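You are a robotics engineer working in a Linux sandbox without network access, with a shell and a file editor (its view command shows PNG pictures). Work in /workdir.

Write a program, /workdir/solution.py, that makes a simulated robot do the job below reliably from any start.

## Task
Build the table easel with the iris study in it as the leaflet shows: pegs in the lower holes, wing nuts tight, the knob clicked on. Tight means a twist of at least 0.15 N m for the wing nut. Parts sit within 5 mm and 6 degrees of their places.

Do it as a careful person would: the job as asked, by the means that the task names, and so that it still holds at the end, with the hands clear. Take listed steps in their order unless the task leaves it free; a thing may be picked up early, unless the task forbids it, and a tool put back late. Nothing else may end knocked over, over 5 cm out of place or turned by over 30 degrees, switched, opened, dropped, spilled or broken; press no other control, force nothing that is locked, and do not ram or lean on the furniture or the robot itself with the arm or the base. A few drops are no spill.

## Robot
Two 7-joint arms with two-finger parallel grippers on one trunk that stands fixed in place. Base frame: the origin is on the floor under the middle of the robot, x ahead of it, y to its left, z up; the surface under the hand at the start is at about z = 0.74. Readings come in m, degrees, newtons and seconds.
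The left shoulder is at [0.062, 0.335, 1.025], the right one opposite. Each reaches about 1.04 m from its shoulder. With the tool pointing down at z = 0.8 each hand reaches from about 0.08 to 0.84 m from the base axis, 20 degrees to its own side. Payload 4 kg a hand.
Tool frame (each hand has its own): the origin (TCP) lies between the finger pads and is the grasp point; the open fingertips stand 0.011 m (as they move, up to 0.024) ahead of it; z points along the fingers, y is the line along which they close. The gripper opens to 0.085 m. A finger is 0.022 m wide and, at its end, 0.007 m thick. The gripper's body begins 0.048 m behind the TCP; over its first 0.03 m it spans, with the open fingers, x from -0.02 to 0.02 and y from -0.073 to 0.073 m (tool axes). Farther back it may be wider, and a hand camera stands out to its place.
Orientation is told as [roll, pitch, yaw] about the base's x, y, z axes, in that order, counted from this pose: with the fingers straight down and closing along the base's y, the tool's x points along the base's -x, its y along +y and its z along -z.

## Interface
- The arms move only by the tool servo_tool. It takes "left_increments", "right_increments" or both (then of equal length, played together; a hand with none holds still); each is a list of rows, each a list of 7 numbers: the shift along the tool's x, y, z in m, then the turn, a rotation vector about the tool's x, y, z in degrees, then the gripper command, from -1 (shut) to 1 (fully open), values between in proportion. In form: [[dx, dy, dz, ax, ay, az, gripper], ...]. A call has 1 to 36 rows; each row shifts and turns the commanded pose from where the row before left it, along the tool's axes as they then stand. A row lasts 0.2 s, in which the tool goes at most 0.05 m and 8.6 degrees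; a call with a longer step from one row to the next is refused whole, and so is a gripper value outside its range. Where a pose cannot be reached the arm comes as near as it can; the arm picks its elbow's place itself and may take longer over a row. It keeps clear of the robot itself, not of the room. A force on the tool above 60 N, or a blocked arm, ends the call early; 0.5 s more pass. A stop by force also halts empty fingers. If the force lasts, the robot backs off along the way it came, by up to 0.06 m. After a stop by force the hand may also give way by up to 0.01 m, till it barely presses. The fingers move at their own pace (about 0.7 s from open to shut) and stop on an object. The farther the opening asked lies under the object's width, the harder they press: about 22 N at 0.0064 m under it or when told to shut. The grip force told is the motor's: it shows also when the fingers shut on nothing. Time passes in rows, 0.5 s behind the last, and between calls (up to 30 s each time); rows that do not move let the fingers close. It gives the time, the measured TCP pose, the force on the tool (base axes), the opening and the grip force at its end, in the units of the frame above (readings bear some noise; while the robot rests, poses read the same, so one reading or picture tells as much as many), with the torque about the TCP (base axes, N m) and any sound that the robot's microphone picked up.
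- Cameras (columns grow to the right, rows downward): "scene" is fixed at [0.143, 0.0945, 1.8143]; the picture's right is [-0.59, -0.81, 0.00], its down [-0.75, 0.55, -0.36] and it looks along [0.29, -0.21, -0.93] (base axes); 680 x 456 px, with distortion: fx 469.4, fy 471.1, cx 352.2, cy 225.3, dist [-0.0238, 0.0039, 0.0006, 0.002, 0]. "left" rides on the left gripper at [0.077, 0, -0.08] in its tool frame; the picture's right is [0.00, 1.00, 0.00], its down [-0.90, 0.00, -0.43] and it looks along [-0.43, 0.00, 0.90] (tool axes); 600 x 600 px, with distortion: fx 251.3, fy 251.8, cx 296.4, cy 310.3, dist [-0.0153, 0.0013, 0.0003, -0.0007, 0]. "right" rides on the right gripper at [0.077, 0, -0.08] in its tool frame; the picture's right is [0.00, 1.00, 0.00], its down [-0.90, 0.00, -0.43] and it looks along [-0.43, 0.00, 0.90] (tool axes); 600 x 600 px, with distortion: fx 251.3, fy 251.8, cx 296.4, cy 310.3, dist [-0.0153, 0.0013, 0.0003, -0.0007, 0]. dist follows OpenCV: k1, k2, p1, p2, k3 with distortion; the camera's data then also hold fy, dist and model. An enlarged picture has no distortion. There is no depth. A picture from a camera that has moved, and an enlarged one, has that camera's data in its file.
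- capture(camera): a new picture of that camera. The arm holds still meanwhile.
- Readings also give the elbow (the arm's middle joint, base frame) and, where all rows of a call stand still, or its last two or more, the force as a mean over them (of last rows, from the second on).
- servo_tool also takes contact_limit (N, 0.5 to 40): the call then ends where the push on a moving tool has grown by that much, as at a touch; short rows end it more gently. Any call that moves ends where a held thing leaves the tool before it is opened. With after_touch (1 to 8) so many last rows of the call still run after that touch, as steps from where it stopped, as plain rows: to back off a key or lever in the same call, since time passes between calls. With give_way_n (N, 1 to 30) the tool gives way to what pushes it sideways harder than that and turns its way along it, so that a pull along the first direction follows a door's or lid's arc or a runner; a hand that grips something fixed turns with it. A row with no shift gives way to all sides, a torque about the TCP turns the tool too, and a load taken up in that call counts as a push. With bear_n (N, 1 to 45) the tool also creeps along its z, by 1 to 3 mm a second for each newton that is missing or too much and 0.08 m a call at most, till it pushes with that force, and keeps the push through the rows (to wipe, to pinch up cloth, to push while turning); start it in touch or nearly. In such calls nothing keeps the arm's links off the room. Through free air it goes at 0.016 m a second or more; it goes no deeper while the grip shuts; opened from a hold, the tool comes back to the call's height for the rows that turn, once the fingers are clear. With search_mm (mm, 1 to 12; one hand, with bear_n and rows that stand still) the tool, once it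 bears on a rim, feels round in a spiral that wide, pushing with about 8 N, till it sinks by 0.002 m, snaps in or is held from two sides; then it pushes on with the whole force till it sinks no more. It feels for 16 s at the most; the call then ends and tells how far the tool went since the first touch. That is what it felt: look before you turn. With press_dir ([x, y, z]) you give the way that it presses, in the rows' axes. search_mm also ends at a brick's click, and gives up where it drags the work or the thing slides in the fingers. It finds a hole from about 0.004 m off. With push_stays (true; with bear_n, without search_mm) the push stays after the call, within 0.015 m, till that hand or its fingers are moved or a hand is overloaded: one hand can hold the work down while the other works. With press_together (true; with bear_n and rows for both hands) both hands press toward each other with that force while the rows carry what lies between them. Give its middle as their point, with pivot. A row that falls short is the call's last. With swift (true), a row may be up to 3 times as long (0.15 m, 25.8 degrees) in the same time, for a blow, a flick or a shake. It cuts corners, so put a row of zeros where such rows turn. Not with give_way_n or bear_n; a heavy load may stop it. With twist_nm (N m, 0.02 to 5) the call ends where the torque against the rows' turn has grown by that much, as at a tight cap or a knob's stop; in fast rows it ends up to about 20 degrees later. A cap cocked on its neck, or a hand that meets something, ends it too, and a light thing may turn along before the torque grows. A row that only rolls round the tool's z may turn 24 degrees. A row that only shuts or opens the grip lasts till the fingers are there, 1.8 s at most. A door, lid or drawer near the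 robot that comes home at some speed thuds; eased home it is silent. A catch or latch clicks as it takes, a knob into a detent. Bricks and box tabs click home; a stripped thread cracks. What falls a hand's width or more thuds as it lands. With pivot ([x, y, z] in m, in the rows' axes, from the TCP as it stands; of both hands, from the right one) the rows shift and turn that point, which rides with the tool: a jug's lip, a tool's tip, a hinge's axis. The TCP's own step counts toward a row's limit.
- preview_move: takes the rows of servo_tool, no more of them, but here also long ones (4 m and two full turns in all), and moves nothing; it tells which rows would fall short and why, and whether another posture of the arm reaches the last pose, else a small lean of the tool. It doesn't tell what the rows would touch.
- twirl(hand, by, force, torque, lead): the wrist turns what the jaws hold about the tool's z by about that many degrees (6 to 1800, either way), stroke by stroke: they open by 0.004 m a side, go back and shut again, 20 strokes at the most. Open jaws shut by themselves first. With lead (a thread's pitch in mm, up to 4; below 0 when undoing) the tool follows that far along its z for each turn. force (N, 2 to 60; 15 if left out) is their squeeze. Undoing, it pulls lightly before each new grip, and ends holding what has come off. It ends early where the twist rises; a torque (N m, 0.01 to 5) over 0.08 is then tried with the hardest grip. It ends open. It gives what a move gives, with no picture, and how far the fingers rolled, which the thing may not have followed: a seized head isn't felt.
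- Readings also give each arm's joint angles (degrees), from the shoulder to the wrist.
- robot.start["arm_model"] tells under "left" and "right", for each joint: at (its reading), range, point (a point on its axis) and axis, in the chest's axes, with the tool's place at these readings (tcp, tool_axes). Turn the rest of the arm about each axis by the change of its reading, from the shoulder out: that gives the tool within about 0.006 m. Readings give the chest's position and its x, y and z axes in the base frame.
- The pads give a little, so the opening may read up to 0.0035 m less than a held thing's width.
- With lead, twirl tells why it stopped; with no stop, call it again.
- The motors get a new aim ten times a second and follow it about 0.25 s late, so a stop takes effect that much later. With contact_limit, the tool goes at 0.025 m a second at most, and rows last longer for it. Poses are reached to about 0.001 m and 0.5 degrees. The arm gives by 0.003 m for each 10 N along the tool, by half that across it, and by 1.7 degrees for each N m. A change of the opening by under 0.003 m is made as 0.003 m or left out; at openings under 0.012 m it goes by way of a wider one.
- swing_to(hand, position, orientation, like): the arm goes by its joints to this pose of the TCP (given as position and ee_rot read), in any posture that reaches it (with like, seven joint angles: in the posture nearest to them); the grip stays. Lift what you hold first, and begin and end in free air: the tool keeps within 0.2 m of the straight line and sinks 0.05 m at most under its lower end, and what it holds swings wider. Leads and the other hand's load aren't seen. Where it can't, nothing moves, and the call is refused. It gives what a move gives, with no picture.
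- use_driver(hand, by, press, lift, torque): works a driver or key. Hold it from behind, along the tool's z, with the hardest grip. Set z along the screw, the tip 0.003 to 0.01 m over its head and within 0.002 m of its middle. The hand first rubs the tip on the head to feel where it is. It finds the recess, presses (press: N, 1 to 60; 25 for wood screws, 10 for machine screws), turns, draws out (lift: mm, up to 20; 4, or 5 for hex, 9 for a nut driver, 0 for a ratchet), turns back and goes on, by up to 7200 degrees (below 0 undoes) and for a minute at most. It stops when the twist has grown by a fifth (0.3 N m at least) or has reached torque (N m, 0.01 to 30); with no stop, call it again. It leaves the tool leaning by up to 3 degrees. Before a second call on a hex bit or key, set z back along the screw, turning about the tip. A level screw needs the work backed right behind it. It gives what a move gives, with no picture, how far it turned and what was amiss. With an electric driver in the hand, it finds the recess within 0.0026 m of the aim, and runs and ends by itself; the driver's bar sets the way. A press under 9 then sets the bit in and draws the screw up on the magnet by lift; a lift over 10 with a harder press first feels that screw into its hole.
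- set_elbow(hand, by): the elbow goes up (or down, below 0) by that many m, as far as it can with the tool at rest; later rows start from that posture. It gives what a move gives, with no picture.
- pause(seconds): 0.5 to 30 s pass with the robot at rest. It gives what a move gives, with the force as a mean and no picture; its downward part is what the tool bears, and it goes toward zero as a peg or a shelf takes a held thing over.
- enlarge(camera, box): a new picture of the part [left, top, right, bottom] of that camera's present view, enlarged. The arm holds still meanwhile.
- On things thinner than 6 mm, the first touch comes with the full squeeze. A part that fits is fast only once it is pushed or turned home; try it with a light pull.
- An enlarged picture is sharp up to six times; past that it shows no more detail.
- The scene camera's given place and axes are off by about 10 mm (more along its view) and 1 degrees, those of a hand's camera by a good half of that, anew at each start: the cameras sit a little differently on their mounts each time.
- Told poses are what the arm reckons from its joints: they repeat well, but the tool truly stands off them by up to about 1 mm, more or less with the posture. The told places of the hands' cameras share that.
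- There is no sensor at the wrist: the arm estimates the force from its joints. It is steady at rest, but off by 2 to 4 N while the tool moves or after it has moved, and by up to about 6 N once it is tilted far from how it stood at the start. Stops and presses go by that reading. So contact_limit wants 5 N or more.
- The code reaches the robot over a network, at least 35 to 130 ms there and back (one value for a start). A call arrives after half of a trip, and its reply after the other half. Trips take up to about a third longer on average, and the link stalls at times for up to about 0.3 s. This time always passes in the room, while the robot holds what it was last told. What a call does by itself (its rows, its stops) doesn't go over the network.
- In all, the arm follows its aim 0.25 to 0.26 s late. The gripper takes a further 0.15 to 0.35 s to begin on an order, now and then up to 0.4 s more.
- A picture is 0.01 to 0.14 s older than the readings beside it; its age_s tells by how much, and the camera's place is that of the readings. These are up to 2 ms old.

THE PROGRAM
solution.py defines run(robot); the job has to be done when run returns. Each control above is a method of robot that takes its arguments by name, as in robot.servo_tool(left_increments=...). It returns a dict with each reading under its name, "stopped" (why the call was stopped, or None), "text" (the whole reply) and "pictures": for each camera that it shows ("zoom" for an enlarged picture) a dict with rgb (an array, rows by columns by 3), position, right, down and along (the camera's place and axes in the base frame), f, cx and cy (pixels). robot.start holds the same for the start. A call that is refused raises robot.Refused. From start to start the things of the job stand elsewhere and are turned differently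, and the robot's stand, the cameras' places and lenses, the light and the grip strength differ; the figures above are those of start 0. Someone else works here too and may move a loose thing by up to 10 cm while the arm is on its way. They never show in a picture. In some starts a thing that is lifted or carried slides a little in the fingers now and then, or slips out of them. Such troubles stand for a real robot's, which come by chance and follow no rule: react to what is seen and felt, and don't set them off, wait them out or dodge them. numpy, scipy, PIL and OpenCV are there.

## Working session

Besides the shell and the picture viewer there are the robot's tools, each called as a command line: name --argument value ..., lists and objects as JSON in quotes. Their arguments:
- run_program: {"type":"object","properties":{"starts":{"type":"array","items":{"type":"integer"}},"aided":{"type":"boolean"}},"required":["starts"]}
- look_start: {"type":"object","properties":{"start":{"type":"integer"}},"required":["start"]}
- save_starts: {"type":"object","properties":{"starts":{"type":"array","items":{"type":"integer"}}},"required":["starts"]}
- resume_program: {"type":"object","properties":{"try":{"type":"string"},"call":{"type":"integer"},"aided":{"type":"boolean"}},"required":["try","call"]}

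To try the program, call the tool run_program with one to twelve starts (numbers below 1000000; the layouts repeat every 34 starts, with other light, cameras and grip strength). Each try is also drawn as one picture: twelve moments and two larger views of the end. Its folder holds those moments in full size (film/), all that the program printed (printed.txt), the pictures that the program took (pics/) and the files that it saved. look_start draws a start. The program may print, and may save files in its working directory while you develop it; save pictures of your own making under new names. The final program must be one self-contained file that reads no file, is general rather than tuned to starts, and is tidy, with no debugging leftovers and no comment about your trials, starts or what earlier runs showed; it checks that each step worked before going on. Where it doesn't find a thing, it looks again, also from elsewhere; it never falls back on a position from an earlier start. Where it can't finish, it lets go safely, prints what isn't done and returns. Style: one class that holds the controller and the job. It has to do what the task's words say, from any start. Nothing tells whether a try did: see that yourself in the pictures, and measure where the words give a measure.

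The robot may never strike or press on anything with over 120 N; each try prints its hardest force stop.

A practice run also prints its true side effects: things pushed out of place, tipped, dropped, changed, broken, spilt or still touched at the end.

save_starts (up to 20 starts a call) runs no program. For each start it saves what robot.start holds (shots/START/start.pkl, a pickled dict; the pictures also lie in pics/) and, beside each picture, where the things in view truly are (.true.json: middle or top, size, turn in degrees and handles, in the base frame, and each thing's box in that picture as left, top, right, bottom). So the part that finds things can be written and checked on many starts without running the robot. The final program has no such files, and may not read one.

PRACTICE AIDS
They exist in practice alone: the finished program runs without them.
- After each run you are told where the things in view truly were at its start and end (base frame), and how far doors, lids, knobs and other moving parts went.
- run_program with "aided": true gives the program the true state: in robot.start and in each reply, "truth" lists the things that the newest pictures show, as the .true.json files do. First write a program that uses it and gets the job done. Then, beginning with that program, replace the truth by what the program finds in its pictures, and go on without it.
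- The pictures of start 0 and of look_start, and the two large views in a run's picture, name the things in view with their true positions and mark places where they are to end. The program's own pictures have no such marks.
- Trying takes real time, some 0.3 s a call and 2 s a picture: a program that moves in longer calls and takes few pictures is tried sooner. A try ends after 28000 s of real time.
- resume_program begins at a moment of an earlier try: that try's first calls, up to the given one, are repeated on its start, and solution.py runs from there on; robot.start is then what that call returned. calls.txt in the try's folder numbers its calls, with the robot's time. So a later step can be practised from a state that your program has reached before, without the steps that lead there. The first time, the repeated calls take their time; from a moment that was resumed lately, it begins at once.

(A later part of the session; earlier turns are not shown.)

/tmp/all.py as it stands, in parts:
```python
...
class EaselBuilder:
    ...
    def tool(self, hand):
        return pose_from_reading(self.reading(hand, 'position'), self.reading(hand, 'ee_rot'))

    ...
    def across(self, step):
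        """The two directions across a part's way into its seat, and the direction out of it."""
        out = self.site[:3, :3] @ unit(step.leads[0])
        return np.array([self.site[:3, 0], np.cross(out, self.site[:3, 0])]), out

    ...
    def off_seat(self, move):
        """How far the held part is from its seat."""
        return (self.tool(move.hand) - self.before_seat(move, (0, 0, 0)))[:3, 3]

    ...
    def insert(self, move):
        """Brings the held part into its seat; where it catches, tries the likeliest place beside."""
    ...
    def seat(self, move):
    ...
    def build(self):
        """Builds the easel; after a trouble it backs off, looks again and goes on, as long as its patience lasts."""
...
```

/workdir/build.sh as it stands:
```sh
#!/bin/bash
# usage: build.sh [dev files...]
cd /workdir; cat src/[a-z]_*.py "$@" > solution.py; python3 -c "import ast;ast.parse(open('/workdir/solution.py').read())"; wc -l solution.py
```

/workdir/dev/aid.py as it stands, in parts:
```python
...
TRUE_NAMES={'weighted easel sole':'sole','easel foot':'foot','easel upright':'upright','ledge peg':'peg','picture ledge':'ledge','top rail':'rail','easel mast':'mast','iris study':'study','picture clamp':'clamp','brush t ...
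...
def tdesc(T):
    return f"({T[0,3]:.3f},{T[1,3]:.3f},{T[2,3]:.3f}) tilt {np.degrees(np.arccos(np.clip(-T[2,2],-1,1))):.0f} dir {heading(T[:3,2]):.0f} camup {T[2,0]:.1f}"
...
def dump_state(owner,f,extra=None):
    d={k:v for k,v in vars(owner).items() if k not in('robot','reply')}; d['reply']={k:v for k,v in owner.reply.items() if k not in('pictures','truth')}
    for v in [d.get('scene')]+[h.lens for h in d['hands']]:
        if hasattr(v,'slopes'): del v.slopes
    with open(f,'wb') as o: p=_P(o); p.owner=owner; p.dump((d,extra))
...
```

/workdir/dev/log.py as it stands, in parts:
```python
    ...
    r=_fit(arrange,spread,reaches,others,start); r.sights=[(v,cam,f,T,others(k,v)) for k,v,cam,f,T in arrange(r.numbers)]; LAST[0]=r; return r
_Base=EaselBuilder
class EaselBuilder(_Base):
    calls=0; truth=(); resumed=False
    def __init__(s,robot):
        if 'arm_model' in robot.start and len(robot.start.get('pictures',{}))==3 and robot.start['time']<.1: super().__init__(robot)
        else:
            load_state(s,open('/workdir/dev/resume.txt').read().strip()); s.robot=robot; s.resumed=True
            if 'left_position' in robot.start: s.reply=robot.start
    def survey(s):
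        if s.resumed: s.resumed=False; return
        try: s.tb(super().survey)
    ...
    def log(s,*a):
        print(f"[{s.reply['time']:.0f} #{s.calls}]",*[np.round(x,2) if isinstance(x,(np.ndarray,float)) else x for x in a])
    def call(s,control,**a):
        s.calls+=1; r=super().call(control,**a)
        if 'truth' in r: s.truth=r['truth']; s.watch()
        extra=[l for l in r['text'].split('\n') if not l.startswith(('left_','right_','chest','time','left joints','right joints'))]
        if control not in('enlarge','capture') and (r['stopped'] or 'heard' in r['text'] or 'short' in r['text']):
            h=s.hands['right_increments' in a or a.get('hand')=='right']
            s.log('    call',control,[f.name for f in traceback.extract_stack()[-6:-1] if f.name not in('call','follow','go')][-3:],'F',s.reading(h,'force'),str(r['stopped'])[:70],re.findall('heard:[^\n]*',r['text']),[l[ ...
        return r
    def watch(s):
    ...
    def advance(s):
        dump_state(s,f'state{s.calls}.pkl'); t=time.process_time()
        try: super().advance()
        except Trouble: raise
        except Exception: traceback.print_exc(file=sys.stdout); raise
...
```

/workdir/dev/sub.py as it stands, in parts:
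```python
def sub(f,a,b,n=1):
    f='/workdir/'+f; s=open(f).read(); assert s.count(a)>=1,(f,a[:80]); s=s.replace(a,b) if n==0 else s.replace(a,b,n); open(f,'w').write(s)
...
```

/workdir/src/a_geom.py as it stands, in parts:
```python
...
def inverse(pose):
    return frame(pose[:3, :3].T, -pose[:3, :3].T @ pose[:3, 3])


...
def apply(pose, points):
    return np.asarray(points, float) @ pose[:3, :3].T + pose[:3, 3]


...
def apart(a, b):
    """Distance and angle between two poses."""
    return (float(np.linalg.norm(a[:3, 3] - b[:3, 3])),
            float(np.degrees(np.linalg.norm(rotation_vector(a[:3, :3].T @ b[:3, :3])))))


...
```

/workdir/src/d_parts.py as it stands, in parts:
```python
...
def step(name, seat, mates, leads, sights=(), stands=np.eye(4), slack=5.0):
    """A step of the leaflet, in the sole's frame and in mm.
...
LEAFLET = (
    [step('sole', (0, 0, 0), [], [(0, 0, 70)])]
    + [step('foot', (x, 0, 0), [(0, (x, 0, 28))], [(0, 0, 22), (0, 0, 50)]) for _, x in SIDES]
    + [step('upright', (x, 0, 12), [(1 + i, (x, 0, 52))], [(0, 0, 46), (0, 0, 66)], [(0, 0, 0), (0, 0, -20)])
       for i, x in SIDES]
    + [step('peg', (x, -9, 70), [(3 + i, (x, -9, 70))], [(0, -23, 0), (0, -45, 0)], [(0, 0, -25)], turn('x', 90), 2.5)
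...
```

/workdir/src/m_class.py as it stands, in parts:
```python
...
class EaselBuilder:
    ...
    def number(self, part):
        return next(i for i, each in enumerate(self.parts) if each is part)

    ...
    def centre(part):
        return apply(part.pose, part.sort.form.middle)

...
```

```bash
cd /workdir; cat src/n_move.py src/d_parts.py
```

```text
    # ------------------------------------------------------------ moving the arms

    def call(self, control, **arguments):
        try:
            reply = getattr(self.robot, control)(**arguments)
        except self.robot.Refused as refusal:
            raise Trouble(f'{control} was refused: {refusal}')
        if 'left_position' in reply:
            self.reply = reply
        self.clicked |= bool(re.search('heard:.*(snap|click)', reply['text']))
        return reply

    def reading(self, hand, name):
        return np.array(self.reply[f'{hand.name}_{name}'], float)

    def tool(self, hand):
        return pose_from_reading(self.reading(hand, 'position'), self.reading(hand, 'ee_rot'))

    def joints(self, hand):
        return self.reading(hand, 'joint angles')

    def other(self, hand):
        return self.hands[hand is self.hands[0]]

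    def follow(self, hand, poses, **options):
        """Leads the tool through the poses, a row for each; tells why it stopped early, if it did."""
        rows, way = [], [hand.aim]
        for pose in poses:
            for station in straight(way[-1], pose, 0.049, 8.5):
                change = inverse(way[-1]) @ station
                step, spin = change[:3, 3].round(4), np.degrees(rotation_vector(change[:3, :3])).round(2)
                rows.append([*step.tolist(), *spin.tolist(), 2 * hand.opening / WIDE_OPEN - 1])
                way.append(way[-1] @ nudge([*step, *np.radians(spin)]))
        stopped = None
        for first in range(0, len(rows), 36):
            reply = self.call('servo_tool', **{f'{hand.name}_increments': rows[first:first + 36]}, **options)
            stopped = reply['stopped']
            if not stopped and 'out of reach' in reply['text'] and apart(self.tool(hand), way[first:first + 37][-1])[0] > 0.01:
                stopped = 'its way is out of reach'
            if stopped:
                break
        tool, hand.aim = self.tool(hand), way[-1]
        if stopped:
            fine = [between(a, b, share) for a, b in zip(way, way[1:]) for share in np.linspace(0, 1, 21)]
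            hand.aim = min(fine, key=lambda pose: np.abs(pose - tool).sum())
        distance, angle = apart(hand.aim, tool)
        length = sum(np.linalg.norm(row[:3]) + np.linalg.norm(row[3:6]) * MM for row in rows)
        hand.doubt += 0.01 + (length / 0.15) ** 2 + bool(stopped)
        if (distance > 0.003 or angle > 2) and np.linalg.norm(self.reading(hand, 'force')) < 5:
            hand.aim, hand.doubt = tool, 1.0
        elif not options and not stopped and length > 0.0025 and distance < 0.003:
            hand.doubt /= 1 + hand.doubt
            hand.aim = between(hand.aim, tool, hand.doubt)
        self.feel_load(hand)
        return stopped

    def feel_load(self, hand):
        """Makes sure that the fingers still hold what they took."""
        opening = self.reading(hand, 'opening')
        if hand.load is not None and opening < hand.width - 0.004:
            part = hand.load
            part.pose = self.tool(hand) @ hand.hold
            if opening > 0.001:
                opening = self.call('pause', seconds=1.0)[f'{hand.name}_opening']
            if opening > 0.001:
                hand.width = float(opening)
                raise Trouble(f'the {part.name} has tipped in the fingers')
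            hand.load = None
            self.lose(part)
            raise Trouble(f'the {part.name} slipped out of the fingers')

    def go(self, hand, pose, pace=0.04, **options):
        return self.follow(hand, straight(hand.aim, pose, pace), **options)

    def push(self, hand, pose):
        """Moves gently toward a pose till something is firmly in the way; tells how far short the tool stays."""
        left = np.inf
        for _ in range(5):
            stopped = self.go(hand, pose, 0.005, contact_limit=TOUCH)
            before, left = left, apart(self.tool(hand), pose)[0]
            if not stopped or left < 0.0025 or before - left < 0.001:
                break
        return left

    def twist(self, hand, rows, **options):
        """Rolls the tool about its z and works the jaws; each row is an angle and an opening. Tells how far it got."""
        increments = [[0, 0, 0, 0, 0, float(angle), 2 * opening / WIDE_OPEN - 1] for angle, opening in rows]
        stopped = self.call('servo_tool', **{f'{hand.name}_increments': increments}, **options)['stopped']
        angle = sum(angle for angle, _ in rows)
        if stopped:
            angle = (heading((inverse(hand.aim) @ self.tool(hand))[:3, 0]) + 90) % 360 - 90
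        hand.aim, hand.opening = self.tool(hand) if stopped else hand.aim @ turn('z', angle), rows[-1][1]
        return angle, stopped

    def set_jaws(self, hand, opening):
        hand.opening = float(np.clip(opening, 0, WIDE_OPEN))
        self.follow(hand, [hand.aim])

    def swing(self, hand, pose, joints, splits=2):
        """Goes by the joints; a way that the robot finds too wide is split in halves."""
        try:
            self.call('swing_to', hand=hand.name, position=pose[:3, 3].tolist(), orientation=angles_of(pose),
                      like=joints.tolist())
        except Trouble:
            if not splits:
                raise
            middle = (self.joints(hand) + joints) / 2
            self.swing(hand, forward(hand.arm, middle)[0], middle, splits - 1)
            self.swing(hand, pose, joints, splits - 1)
        hand.aim, hand.doubt = self.tool(hand), 3.0
        self.feel_load(hand)

    def arm_boxes(self, hand, joints=None):
        joints = self.joints(hand) if joints is None else joints
        return np.concatenate([placed(hand_boxes(hand.opening), forward(hand.arm, joints)[0])[0],
                               link_boxes(hand.arm, joints)[0]])

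    def is_free(self, hand, stations, fixed, room=0.02):
        """Whether the arm and its load keep clear on the way from posture to posture."""
        path = np.concatenate([np.linspace(a, b, 2 * len(by_joints(hand.arm, a, b)) + 1)
                               for a, b in zip(stations, stations[1:])])
        tools = forward(hand.arm, path)[0]
        links = link_boxes(hand.arm, path)
        movers = placed(hand_boxes(hand.opening if hand.load is None else hand.width), tools)
        gap = clearance(links[:, 1:], fixed, 0.03)
        if hand.load is not None:
            load = placed(hand.load.sort.form.hull, tools @ hand.hold)
            gap = np.minimum(gap, [clearance(a[None], b, 0.03)[0] for a, b in zip(load, links)])
            movers = np.concatenate([movers, load], 1)
        gap = np.min([gap, clearance(movers, fixed, 0.03), lowest(movers) - self.height], 0)
        gone = np.cumsum(np.append(0, np.abs(np.diff(movers[:, :, 3], axis=0)).max((1, 2))))
        ends = np.minimum(gap[[0, -1]], room / 2) - 0.002
        needed = np.minimum(room, np.minimum(ends[0] + 4 * room * gone, ends[1] + 4 * room * (gone[-1] - gone)))
        return bool((gap >= needed).all())

    def raised(self, hand, joints, by):
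        """A posture near this one with the tool higher, and drawn in where the arm is too short."""
        start = forward(hand.arm, joints)[0]
        end = moved(start, by * UP)
        wrist = end[:3, 3] - end[:3, 2] * hand.arm.lengths[2] - hand.arm.shoulder
        spare = np.sqrt(max(0.71 ** 2 - wrist[2] ** 2, 0)) - np.hypot(*wrist[:2])
        path = track(hand.arm, joints, straight(start, moved(end, min(spare, 0) * unit(wrist * (1, 1, 0)))))
        return joints if path is None else path[-1]

    def detours(self, hand, start, end):
        """Postures to go by, the shortest ways first."""
        yield []
        rises = (0, 0.06, 0.13, 0.21, 0.3)
        before, after = ([self.raised(hand, joints, by) if by else joints for by in rises] for joints in (start, end))
        for i, k in sorted(itertools.product(range(5), repeat=2), key=sum)[1:]:
            yield [before[i]] * (i > 0) + [after[k]] * (k > 0)
        for _ in range(120):
            a, b = before[self.random.integers(5)], after[self.random.integers(5)]
            middle = a + (b - a) * self.random.uniform(0, 1, 7) + self.random.normal(0, 20, 7)
            middle[1] -= self.random.uniform(0, 25)
            yield [a, np.clip(middle, hand.arm.range[:, 0] + 12, hand.arm.range[:, 1] - 12), b]

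    def travel(self, hand, pose, joints):
        """Takes the tool through free air to a pose, in about this posture."""
        fixed = np.concatenate([self.obstacles(hand.load), self.arm_boxes(self.other(hand))])
        start = self.joints(hand)
        ways = (vias for room in (0.02, 0.008) for vias in self.detours(hand, start, joints)
                if self.is_free(hand, [start, *vias, joints], fixed, room))
        vias = next(ways, None)
        if vias is None:
            raise Trouble(f'the {hand.name} arm finds no free way')
        queue, now = [], start
        for number, (a, b) in enumerate(zip([start, *vias], [*vias, joints])):
            tools = list(forward(hand.arm, by_joints(hand.arm, a, b))[0])
            tools[-1] = pose if number == len(vias) else tools[-1]
            path = track(hand.arm, now, tools)
            if path is not None and np.abs(path[-1] - b).max() < 35:
                queue, now = queue + tools + tools[-1:], path[-1]
            else:
                self.run_through(hand, queue)
                self.swing(hand, tools[-1], b)
                queue, now = [], self.joints(hand)
        self.run_through(hand, queue)
        if apart(self.tool(hand), pose)[0] > 0.004 or np.abs(self.joints(hand) - joints).max() > 50:
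            self.swing(hand, pose, joints)

    def run_through(self, hand, poses):
        stopped = self.follow(hand, poses) if poses else None
        if stopped:
            raise Trouble(f'the {hand.name} arm was stopped: {stopped}')


# ---------------------------------------------------------------- the parts

def pair(make):
    """What make gives for the left and for the right side, in one list."""
    return [thing for side in (-1, 1) for thing in make(side)]


def bores(radius, height):
    return pair(lambda s: ring((70 * s, 0, 0), 2, radius, -1, True) + ring((70 * s, 0, height), 2, radius, 1, True))


def slot(floor=-1):
    return block(25, 11, (floor, 60))


def kind(form, tone, rests, grips, turns=1, heavy=False):
    """A kind of part.

    rests names the axes that may point up as it lies loose, the usual one first. grips lists the
    closing axis and the block between the pads, with 'round' where they touch it along a line only.
    Turned about its z by a turns-th of a circle, it is the same.
    """
    ups = {'z': np.eye(4), '-z': turn('x', 180), 'y': turn('x', 90), '-y': turn('x', -90),
           'x': turn('y', -90), '-x': turn('y', 90)}
    lying = []
    for name in rests.split():
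        outline = apply(ups[name], corners(form.bounds))
        lying.append(shift(*-outline.mean(0)[:2], -outline[:, 2].min()) @ ups[name])
    return Record(form=form, tone=tone, rests=lying, layings=[(rest, np.eye(4)) for rest in lying], grips=grips,
                  heavy=heavy, grasps=None,
                  small=np.ptp(form.bounds, axis=1).max() < 0.04,
                  alike=np.array([turn('z', 360 * i / turns) for i in range(turns)]))


WING = [(6.5, 1.65), (11.9, 4.1), (16.8, 12.9), (15.9, 17.8), (11.3, 17.8), (6.2, 10.1)]
KINDS = {
    'sole': kind(shape([block(210, 50, (0, 28))],
                       [slot(8)] + pair(lambda s: [block((70 * s - 15.5, 70 * s + 15.5), 60, (12, 40))])),
                 'dark', 'z -z y', [('y', block(100, 50, (0, 28))), ('z', block(100, 50, (0, 28)))], 2, heavy=True),
    'foot': kind(shape([block(30, (-85, 75), (0, 20)), block(30, 72, (0, 52))],
                       [block(40, 51, (-1, 12)), block(19, 19, (-1, 60))], [(0, -66, 20, 32.5, 4)],
                       ring((0, -66, 33.5), 2, 3.3, 1) + ring((0, -66, 20), 2, 4, 1, convex=False), fillet=0.6),
                 'light', 'z x -x -z', [('x', block(30, 72, (12, 52))), ('y', block(30, 72, (20, 52)))]),
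    'upright': kind(shape([block(18, 18, (0, 178))], [], [(0, 0, 178, 201, 3)],
                          pair(lambda s: ring((0, 9 * s, 58), 1, 4.4, s, True) + ring((0, 9 * s, 86), 1, 4.4, s, True))
                          + ring((0, 0, 201), 2, 2, 1), fillet=0.3),
                    'light', '-y x', [('x', block(18, 18, (0, 178))), ('y', block(18, 18, (0, 178)))], 2),
    'peg': kind(shape(rods=[(0, 0, 0, 19, 7), (0, 0, -16, 0, 4)], extra=[block(4, 4, (-17, 20))],
                      lines=ring((0, 0, 0), 2, 7, -1) + ring((0, 0, 20), 2, 6, 1) + ring((0, 0, -17), 2, 3, -1)),
                'dark', 'y -z', [('x', block(14, 14, (0, 19)), 'round')], 12),
    'trough': kind(shape([block(176, 34, (0, 16))], [block(116, 24, (5, 30))], lines=bores(4.6, 16), fillet=0.3),
                   'light', 'z -z y', [('y', block(176, 34, (0, 16))), ('z', block(176, 34, (0, 16)))], 2),
    'ledge': kind(shape([block(190, (-40, 18), (0, 16))], [slot(), block(108, (-28, -14.4), (5, 30))]
                        + pair(lambda s: [block((70 * s - 9.5, 70 * s + 9.5), 19, 60)]), fillet=0.3),
                  'light', 'z -z y -y', [('y', block(190, (-40, 18), (0, 16))), ('z', block(190, (-40, 18), (0, 16)))]),
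    'rail': kind(shape([block(176, 28.5, (0, 12))], [slot()], lines=bores(3.87, 12), fillet=0.3),
                 'light', 'z y', [('y', block(176, 28.5, (0, 12))), ('z', block(176, 28.5, (0, 12)))], 2),
    'nut': kind(shape(rods=[(0, 0, 0, 9.15, 6.5)],
                      extra=pair(lambda s: [block(sorted((6.5 * s, 12.8 * s)), 2.5, (3, 12)),
                                            block(sorted((10.2 * s, 16.9 * s)), 2.5, (9, 17.8))]),
                      lines=ring((0, 0, 0), 2, 6.5, -1) + ring((0, 0, 9.15), 2, 6.5, 1)
                      + pair(lambda s: plate([(s * x, z) for x, z in WING][::s], 2.5))),
                'brass', 'y z', [], 2),
    'mast': kind(shape([block(24, 10, (0, 248))], [], [(0, 0, 248, 257, 3)], ring((0, 0, 257), 2, 2.5, 1), fillet=0.7),
                 'light', 'x y', [('y', block(24, 10, (0, 248))), ('x', block(24, 10, (0, 248)))], 2),
    'study': kind(shape([block(100, 12, (0, 147))], fillet=0.3),
                  'paper', 'z -y y x -x', [('y', block(100, 12, (121, 147)))]),
    'clamp': kind(shape([block(52, (-35, 12), (0, 18))], [block(25.5, 11.5, 60), block(60, (-28.6, -13.5), (-1, 5))],
                        fillet=0.7),
                  'light', 'z -z y -y x -x', [('x', block(52, (-35, 12), (0, 18))), ('y', block(52, (-35, 12), (0, 18))),
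                                              ('z', block(52, (-35, 12), (0, 18)))]),
    'knob': kind(shape(rods=[(0, 0, 0, 13, 11)], extra=[block(8, 8, (0, 16))],
                       lines=ring((0, 0, 0), 2, 11, -1), contours=ring((0, 0, 13), 2, 11, 1)),
                 'dark', 'z -z y', [('x', block(22, 22, (0, 13)), 'round')], 12),
}
FINGER_ROOM = 0.007
WEAK = 3.5

# Let go on its side, a wing nut may tip onto its wings. From a lean it rights itself on its base.
NUT_PITCH = 31
KINDS['nut'].rests.append(KINDS['nut'].rests[0] @ about((0, -0.0065, 0.00915), turn('x', NUT_PITCH)))
KINDS['nut'].layings = [(KINDS['nut'].rests[1], about((0, -0.0065 * side, 0), turn('x', 32 * side)))
                        for side in (0, 1, -1)] + KINDS['nut'].layings[:1]


def block_pinches(sort):
    """Yields the pinches of a part's grips: the pose of the fingertips' middle, the width and the cost."""
    for name, box, *touch in sort.grips:
        closing = 'xyz'.index(name)
        short, long = sorted({0, 1, 2} - {closing}, key=lambda a: box[a, 1] - box[a, 0])
        if touch:
            short, long = 1 - closing, 2
        size = box[:, 1] - box[:, 0]
        spots = np.tile(box.mean(1), (int(size[long] / 0.002) + 1, 1 if touch else int(size[short] / 0.002) + 1, 1))
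        spots[..., long] += np.linspace(-0.48, 0.48, spots.shape[0])[:, None] * size[long]
        spots[..., short] += 0 if touch else np.linspace(-0.45, 0.45, spots.shape[1]) * size[short]
        spots = spots.reshape(-1, 3)
        full = min(len(spots), 11 if touch else 110)
        pace, brim = np.clip(size[long] / 8, 0.0015, 0.012), 0.003 if touch else 1e-9
        for angle in np.radians(np.arange(0, 360, 15)):
            z = np.cos(angle) * np.eye(3)[long] + np.sin(angle) * np.eye(3)[short]
            rotation = np.stack([np.cross(np.eye(3)[closing], z), np.eye(3)[closing], z], 1)
            depths = [np.sign(z[short]) * (size[short] / 2 - spare - 0.011 * abs(z[long]))
                      for spare in (0.0022, 0.006, 0.013, 0.022)] if abs(z[short]) > 0.01 else [0.0]
            for depth, along in itertools.product(depths, np.arange(-size[long] / 2 - 0.006, size[long] / 2 + 0.01, pace)):
                tip = box.mean(1) + depth * np.eye(3)[short] + along * np.eye(3)[long]
                seen = (spots - tip) @ rotation
                held = np.clip(np.min([0.011 - np.abs(seen[:, 0]), -seen[:, 2], seen[:, 2] + 0.034], 0) / brim, 0, 1)
                if held.sum() >= (3.5 if touch else 0.45 * min(full, 60)):
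                    lever = np.linalg.norm(np.delete(held @ spots / held.sum() - sort.form.middle, closing))
                    yield (frame(rotation, tip), size[closing],
                           2 * (1 - min(held.sum() / full, 1)) + (lever / (0.012 if sort.heavy else 0.09)) ** 2)


def corner_pinches(mouth, gap):
    """Yields the leaning pinches that dip a corner of the pads into a gap, with its mouth's y along the closing."""
    for lean in np.radians([30, 45, 60, -30, -45, -60]):
        depth = min((gap - 0.0032) * abs(np.sin(2 * lean)) / 2, 0.0058)
        yield (mouth @ shift(-depth / np.tan(2 * lean), 0, -depth) @ turn('y', -np.degrees(lean))
               @ shift(0.011 * np.sign(lean)) @ frame(FINGERS_DOWN))


def wall_pinches(x, y, z, gap, width):
    """Yields the pinches, lengthwise, from a gap in a part's top; they serve where a plain one is out of reach."""
    for side in (-1, 1):
        for pinch in corner_pinches(shift(side * x * MM, y * MM, z * MM) @ turn('z', 90), gap * MM):
            yield pinch, width * MM, WEAK


def nut_pinches():
    """Yields the pinches of a wing nut: its boss from above or by its faces, and its wing tips."""
    yield frame(FINGERS_DOWN, (0, 0, 0.0027)), 0.013, 0.0
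    for side in (0, 180):
        tips = turn('z', side) @ frame([[0, 1, 0], [0, 0, -1], [-1, 0, 0]], (0, 0, 0.0135))
        for (pitch, depth, cost), lean in itertools.product(((0, 0.0056, 0), (NUT_PITCH, 0.0024, 1.5)), range(-60, 61, 15)):
            margin = depth / (np.cos(np.radians(lean)) + abs(np.sin(np.radians(lean))))
            yield (tips @ turn('y', lean - pitch) @ shift(np.sign(lean) * (0.011 - margin), 0, margin), 0.034,
                   cost + abs(lean) / 25)
        for pinch in corner_pinches(turn('z', side) @ shift(0, 0.00125, 0.0046) @ turn('x', -90), 0.0118):
            yield pinch, 0.0092, WEAK


def grasps_of(sort):
    """All the ways to pinch a kind of part: tool poses in its frame, widths, the hand's boxes and costs."""
    if sort.grasps is not None:
        return sort.grasps
    special = {'nut': nut_pinches(), 'ledge': wall_pinches(74.5, -21.2, 16, 13.6, 41),
               'sole': wall_pinches(33.5, 0, 28, 11, 42)}
    pinches = [*block_pinches(sort), *(pinch for name in special if KINDS[name] is sort for pinch in special[name])]
    found = [(pinch @ shift(0, 0, -fingertip(width)) @ turn('z', flip), width, cost)
             for pinch, width, cost in pinches for flip in (0, 180)]
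    tools, widths, costs = map(np.array, zip(*found))
    boxes = np.array([hand_boxes(w, FINGER_ROOM) for w in np.unique(widths)])[np.unique(widths, return_inverse=True)[1]]
    fine = (costs < 4) & (clearance(placed(boxes, tools), placed(sort.form.body, np.eye(4))[0], 0.001) > -0.0003)
    fine = np.nonzero(fine)[0][np.argsort(costs[fine], kind='stable')]
    copies = sort.alike[:max(len(sort.alike) // 2, 1)]
    index = np.repeat(fine, len(copies))
    sort.grasps = Record(tool=(copies @ tools[fine, None]).reshape(-1, 4, 4), width=widths[index],
                         boxes=boxes[index], cost=costs[index])
    return sort.grasps


def step(name, seat, mates, leads, sights=(), stands=np.eye(4), slack=5.0):
    """A step of the leaflet, in the sole's frame and in mm.

    mates are the earlier steps whose parts take this one, each with the point where it enters. leads
    are the offsets that the part passes, counted back from its seat; sights its points that have to be seen.
    Within the slack of its seat, nothing is left that the part could catch on.
    """
    return Record(name=name, seat=shift(*np.array(seat) * MM) @ stands, leads=np.array(leads) * MM, slack=slack * MM,
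                  mates=[(number, np.array(point) * MM) for number, point in mates], sights=np.array(sights) * MM)


SIDES = ((0, -70), (1, 70))
LEAFLET = (
    [step('sole', (0, 0, 0), [], [(0, 0, 70)])]
    + [step('foot', (x, 0, 0), [(0, (x, 0, 28))], [(0, 0, 22), (0, 0, 50)]) for _, x in SIDES]
    + [step('upright', (x, 0, 12), [(1 + i, (x, 0, 52))], [(0, 0, 46), (0, 0, 66)], [(0, 0, 0), (0, 0, -20)])
       for i, x in SIDES]
    + [step('peg', (x, -9, 70), [(3 + i, (x, -9, 70))], [(0, -23, 0), (0, -45, 0)], [(0, 0, -25)], turn('x', 90), 2.5)
       for i, x in SIDES]
    + [step('trough', (0, -66, 20), [(1 + i, (x, -66, 33)) for i, x in SIDES], [(0, 0, 19), (0, -15, 45)]),
       step('ledge', (0, 0, 77), [(3 + i, (x, 0, 190)) for i, x in SIDES], [(0, 0, 142), (0, 0, 162)]),
       step('rail', (0, 0, 190), [(3 + i, (x, 0, 213)) for i, x in SIDES], [(0, 0, 29), (0, 0, 49)])]
    + [step('nut', (x, 0, 207.8), [(3 + i, (x, 0, 213))], [(0, 0, 12), (0, 0, 35)], slack=2.6) for i, x in SIDES]
    + [step('mast', (0, 0, 8), [(9, (0, 0, 202))], [(0, 0, 200), (0, 0, 220)], [(0, 0, 0), (0, 0, -20)]),
       step('study', (0, -21.2, 82), [(8, (0, -21.2, 93))], [(0, 0, 17), (0, -40, 35)]),
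       step('clamp', (0, 0, 224), [(12, (0, 0, 256))], [(0, 0, 47), (0, 0, 67)], slack=2.6),
       step('knob', (0, 0, 256), [(12, (0, 0, 265))], [(0, 0, 15), (0, 0, 35)])])
STUDY = 13
PEG_CHECKS = (12, 16)

# How far a part may be off its seat: along x, y and z in mm, and about them in degrees.
PLAY = {'sole': (1.5, 1.5, 0.8, 0.15, 0.15, 0.6), 'foot': (0.35, 0.35, 0.05, 0, 0, 0.5),
        'upright': (0.5, 0.5, 0.1, 0.4, 0.4, 1.5), 'peg': (1, 1, 1, 0, 0, 0), 'trough': (0.7, 0.7, 0.2, 0, 0, 0.4),
        'ledge': (1, 1, 0.5, 0.7, 0.4, 0.5), 'rail': (1.5, 1.5, 0.2, 0.3, 0.2, 0.6), 'nut': (1, 1, 0.5, 0, 0, 5),
        'mast': (0.5, 0.5, 0.1, 0.3, 0.3, 2), 'study': (3, 0.6, 0.5, 1, 0.3, 0.6), 'clamp': (1.5, 1.5, 1, 2, 1, 1.5),
        'knob': (1.5, 1.5, 1, 0, 0, 0)}
```

```bash
cd /workdir; cat dev/show.sh; cat dev/sub.py; cat dev/stats.py
```

```text
#!/bin/bash
# show.sh run t0 t1 [width]
awk -v a=$2 -v b=$3 '{ if (match($0,/^\[[0-9]+/)) t=substr($0,2,RLENGTH-1)+0; if (t>=a && t<=b) print }' /workdir/runs/$1/printed.txt | sed -E 's/stopped in row ([0-9]+) \([a-z]+ hand\): the force.*/STOP row \1/; s/  +/ /g; s/\[ /[/g; s/ time: .*//; s/call servo_tool //' | grep -v "verify" | cut -c1-${4:-170}
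def sub(f,a,b,n=1):
    f='/workdir/'+f; s=open(f).read(); assert s.count(a)>=1,(f,a[:80]); s=s.replace(a,b) if n==0 else s.replace(a,b,n); open(f,'w').write(s)
def method(f,name,new):
    """replaces a def (method or function) by new text"""
    import re
    f='/workdir/'+f; s=open(f).read()
    m=re.search(r'^( *)(@staticmethod\n *)?def '+name+r'\(',s,re.M); assert m,name
    ind=len(m.group(1)); rest=s[m.end():]
    e=re.search(r'\n\n+(?= {0,%d}\S)'%ind,rest); end=m.end()+(e.start()+1 if e else len(rest))
    s=s[:m.start()]+new.strip('\n')+'\n'+s[end:]; open(f,'w').write(s)
import re,sys,glob,collections
S=collections.defaultdict(list)
for f in sorted(g for a in sys.argv[1:] for g in glob.glob(f'/workdir/runs/{a}*/printed.txt')):
    cur=None
    for l in open(f):
        m=re.search(r'PLAN \d+ (\w+) \w+ (seat|stage)',l)
        if m: cur=[m[1],0,None] if m[2]=='seat' else None
        elif cur and 'meas drive' in l:
            v=[float(x) for x in re.search(r'off \[(.*?)\]',l)[1].split()]
            if cur[0]=='peg': cur[1]+= v[1]<-19
            else: cur[1]+= v[2]>6
        elif cur and 'seated' in l: S[cur[0]].append(str(cur[1])); cur=None
        elif cur and 'does not go' in l: S[cur[0]].append('X'); cur=None
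for k,v in S.items(): print(k,''.join(x if len(x)==1 else f'({x})' for x in v))
```

```bash
cd /workdir; python3 - <<'E'
import sys; sys.path.insert(0,'dev')
from sub import *
sub('dev/log.py',"""        s.calls+=1; r=super().call(control,**a)
""","""        if time.time()-T0>WALL and not s.quit:
            s.quit=True; s.log('WALL LIMIT'); raise Quit()
        s.calls+=1; r=super().call(control,**a)
""")
sub('dev/log.py',"_Base=EaselBuilder\n","_Base=EaselBuilder\nWALL=4000\nSTOP_AT=99\nclass Quit(BaseException): pass\n")
sub('dev/log.py',"calls=0; truth=(); resumed=False","calls=0; truth=(); resumed=False; quit=False")
sub('dev/log.py',"        dump_state(s,f'state{s.calls}.pkl'); t=time.process_time()\n        try: super().advance()","        dump_state(s,f'state{s.calls}.pkl'); t=time.process_time()\n        if s.done>=STOP_AT: raise Quit()\n        try: super().advance()")
open('dev/log.py','a').write('''    def build(s):
        try: super().build()
        except Quit: pass
    def peg_pusher(s,peg):
        t=time.process_time(); st=super().peg_pusher(peg)
        s.log('PUSHER',None if st is None else (st.hand.name,st.opening,round(float(st.cost),1),tdesc(s.site@st.way[2])),'cpu',time.process_time()-t); s.pegs={}; return st
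    def push_home(s,peg):
        a=s.site
        try: super().push_home(peg)
        finally: s.log('  pushed; easel moved',apply(inverse(a)@s.site,LEAFLET[s.number(peg)].seat[:3,3])*1e3-LEAFLET[s.number(peg)].seat[:3,3]*1e3,apart(a,s.site)[1]); s.pegs={}; s.watch()
    def drive(s,m,offset):
        sides,out=s.across(m.step); s.log('  drive',m.part.name,'offset',sides@offset*1e3,'is',sides@s.off_seat(m)*1e3,'aim-tool',sides@(m.hand.aim-s.tool(m.hand))[:3,3]*1e3,'true',s.truth_off(m))
        c=super().drive(m,offset)
        if c is not None: s.log('  caught',sides@c*1e3,float(out@c*1e3))
        return c
    def truth_off(s,m):
        """true lateral offset of the held part from its mate, if both are listed"""
        def near(p):
            T=[np.array(k['centre']) for k in s.truth if TRUE_NAMES.get(k['name'])==p.name]
            return (min(T,key=lambda c:np.linalg.norm(c-s.centre(p)))-s.centre(p)) if T else None
        a,b=near(m.part),near(s.parts[m.step.mates[0][0]])
        return '' if a is None or b is None else s.across(m.step)[0]@(a-b)*1e3
''')
E
./build.sh dev/aid.py dev/log.py; grep -n '"centre"' -A3 shots/0/pics/000_scene.true.json | head -8; head -c 900 shots/0/pics/000_scene.true.json
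```

```text
2869 solution.py
1:{"time_s": 0.0, "things": [{"name": "weighted easel sole", "centre": [0.485, -0.125, 0.754], "size": [0.21, 0.05, 0.028], "yaw": -90.0, "tilt": 0, "foot_top_z": [0.74, 0.768], "box": [299, 200, 383, 266]}, {"name": "easel foot", "centre": [0.414, 0.034, 0.766], "size": [0.03, 0.16, 0.052], "yaw": 82.0, "tilt": 0, "foot_top_z": [0.74, 0.792], "box": [282, 261, 324, 330]}, {"name": "easel upright", "centre": [0.514, 0.099, 0.749], "size": [0.018, 0.018, 0.201], "yaw": -90.0, "tilt": 90, "foot_top_z": [0.74, 0.758], "box": [246, 265, 282, 314]}, {"name": "ledge peg", "centre": [0.286, -0.081, 0.747], "size": [0.014, 0.014, 0.037], "yaw": -109.0, "tilt": 90, "foot_top_z": [0.738, 0.755], "box": [373, 303, 382, 320]}, {"name": "easel foot", "centre": [0.636, -0.227, 0.766], "size": [0.03, 0.16, 0.052], "yaw": -174.0, "tilt": 0, "foot_top_z": [0.74, 0.792], "box": [312, 142, 368, 190]}, {"name": "easel upright", "centre": [0.473, -0.322, 0.749], "size": [0.018, 0.018, 0.201], "yaw": -108.0, "tilt": 90, "foot_top_z": [0.74, 0.758], "box": [395, 159, 427, 231]}, {"name": "ledge peg", "centre": [0.331, -0.154, 0.747], "size": [0.014, 0.014, 0.037], "yaw": -92.0, "tilt": 90, "foot_top_z": [0.738, 0.755], "box": [385, 271, 397, 285]}, {"name": "picture ledge", "centre": [0.597, -0.527, 0.748], "size": [0.19, 0.058, 0.016], "yaw": -55.0, "tilt": 0, "foot_top_z": [0.74, 0.756], "box": [420, 119, 450, 153]}, {"name": "top rail", "centre": [0.325, -0.37, 0.746], "size": [0.176, 0.029, 0.012], "yaw": 79.0, "tilt": 0, "foot_top_z": [0.74, 0.752], "box": [427, 210, 497, 248]}, {"name": "easel mast", "centre": [0.487, 0.135, 0.752], "size": [0.024, 0.01, 0.257], "yaw": -178.0, "tilt": 90, "foot_top_z": [0.74, 0.764], "box": [233, 275, 283, 341]}, {"name": "iris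 study", "centre": [0.635, -0.021, 0.819], "size": [0.1, 0.012, 0.147], "yaw": -99.0, "tilt": 0, "foot_top_z": [0.746, 0.893], "box": [239, 171, 292, 218]}, {"name": "picture clamp", "centre": [0.386, -0.092, 0.749], "size": [0.052, 0.047, 0.018], "yaw": -3.0, "tilt": 0, "foot_top_z": [0.74, 0.758], "box": [340, 259, 369, 289]}, {"name": "brush trough", "centre": [0.468, 0.185, 0.748], "size": [0.176, 0.034, 0.016], "yaw": 178.0, "tilt": 0, "foot_top_z": [0.74, 0.756], "box": [209, 278, 261, 352]}, {"name": "wing nut", "centre": [0.553, -0.205, 0.746], "size": [0.034, 0.013, 0.018], "yaw": -150.0, "tilt": 90, "foot_top_z": [0.74, 0.753], "box": [345, 190, 358, 200]}, {"name": "wing nut", "centre": [0.286, -0.156, 0.746], "size": [0.034, 0.013, 0.018], "yaw": -89.0, "tilt": 90, "foot_top_z": [0.74, 0.753], "box": [397, 288, 410, 300]}, {"name": "mast knob", "centre": [0.42, -0.214, 0.748], "size": [0.022, 0.022, 0.016], "yaw": -109.0, "tilt": 0, "foot_top_z": [0.74, 0.756], "box": [383, 229, 392, 239]}]}
{"time_s": 0.0, "things": [{"name": "weighted easel sole", "centre": [0.485, -0.125, 0.754], "size": [0.21, 0.05, 0.028], "yaw": -90.0, "tilt": 0, "foot_top_z": [0.74, 0.768], "box": [299, 200, 383, 266]}, {"name": "easel foot", "centre": [0.414, 0.034, 0.766], "size": [0.03, 0.16, 0.052], "yaw": 82.0, "tilt": 0, "foot_top_z": [0.74, 0.792], "box": [282, 261, 324, 330]}, {"name": "easel upright", "centre": [0.514, 0.099, 0.749], "size": [0.018, 0.018, 0.201], "yaw": -90.0, "tilt": 90, "foot_top_z": [0.74, 0.758], "box": [246, 265, 282, 314]}, {"name": "ledge peg", "centre": [0.286, -0.081, 0.747], "size": [0.014, 0.014, 0.037], "yaw": -109.0, "tilt": 90, "foot_top_z": [0.738, 0.755], "box": [373, 303, 382, 320]}, {"name": "easel foot", "centre": [0.636, -0.227, 0.766], "size":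 [0.03, 0.16, 0.052], "yaw": -174.0, "tilt": 0, "foot_top_z": [0.74, 0.792], "box": [312, 142, 368, 190]}, {"name
```

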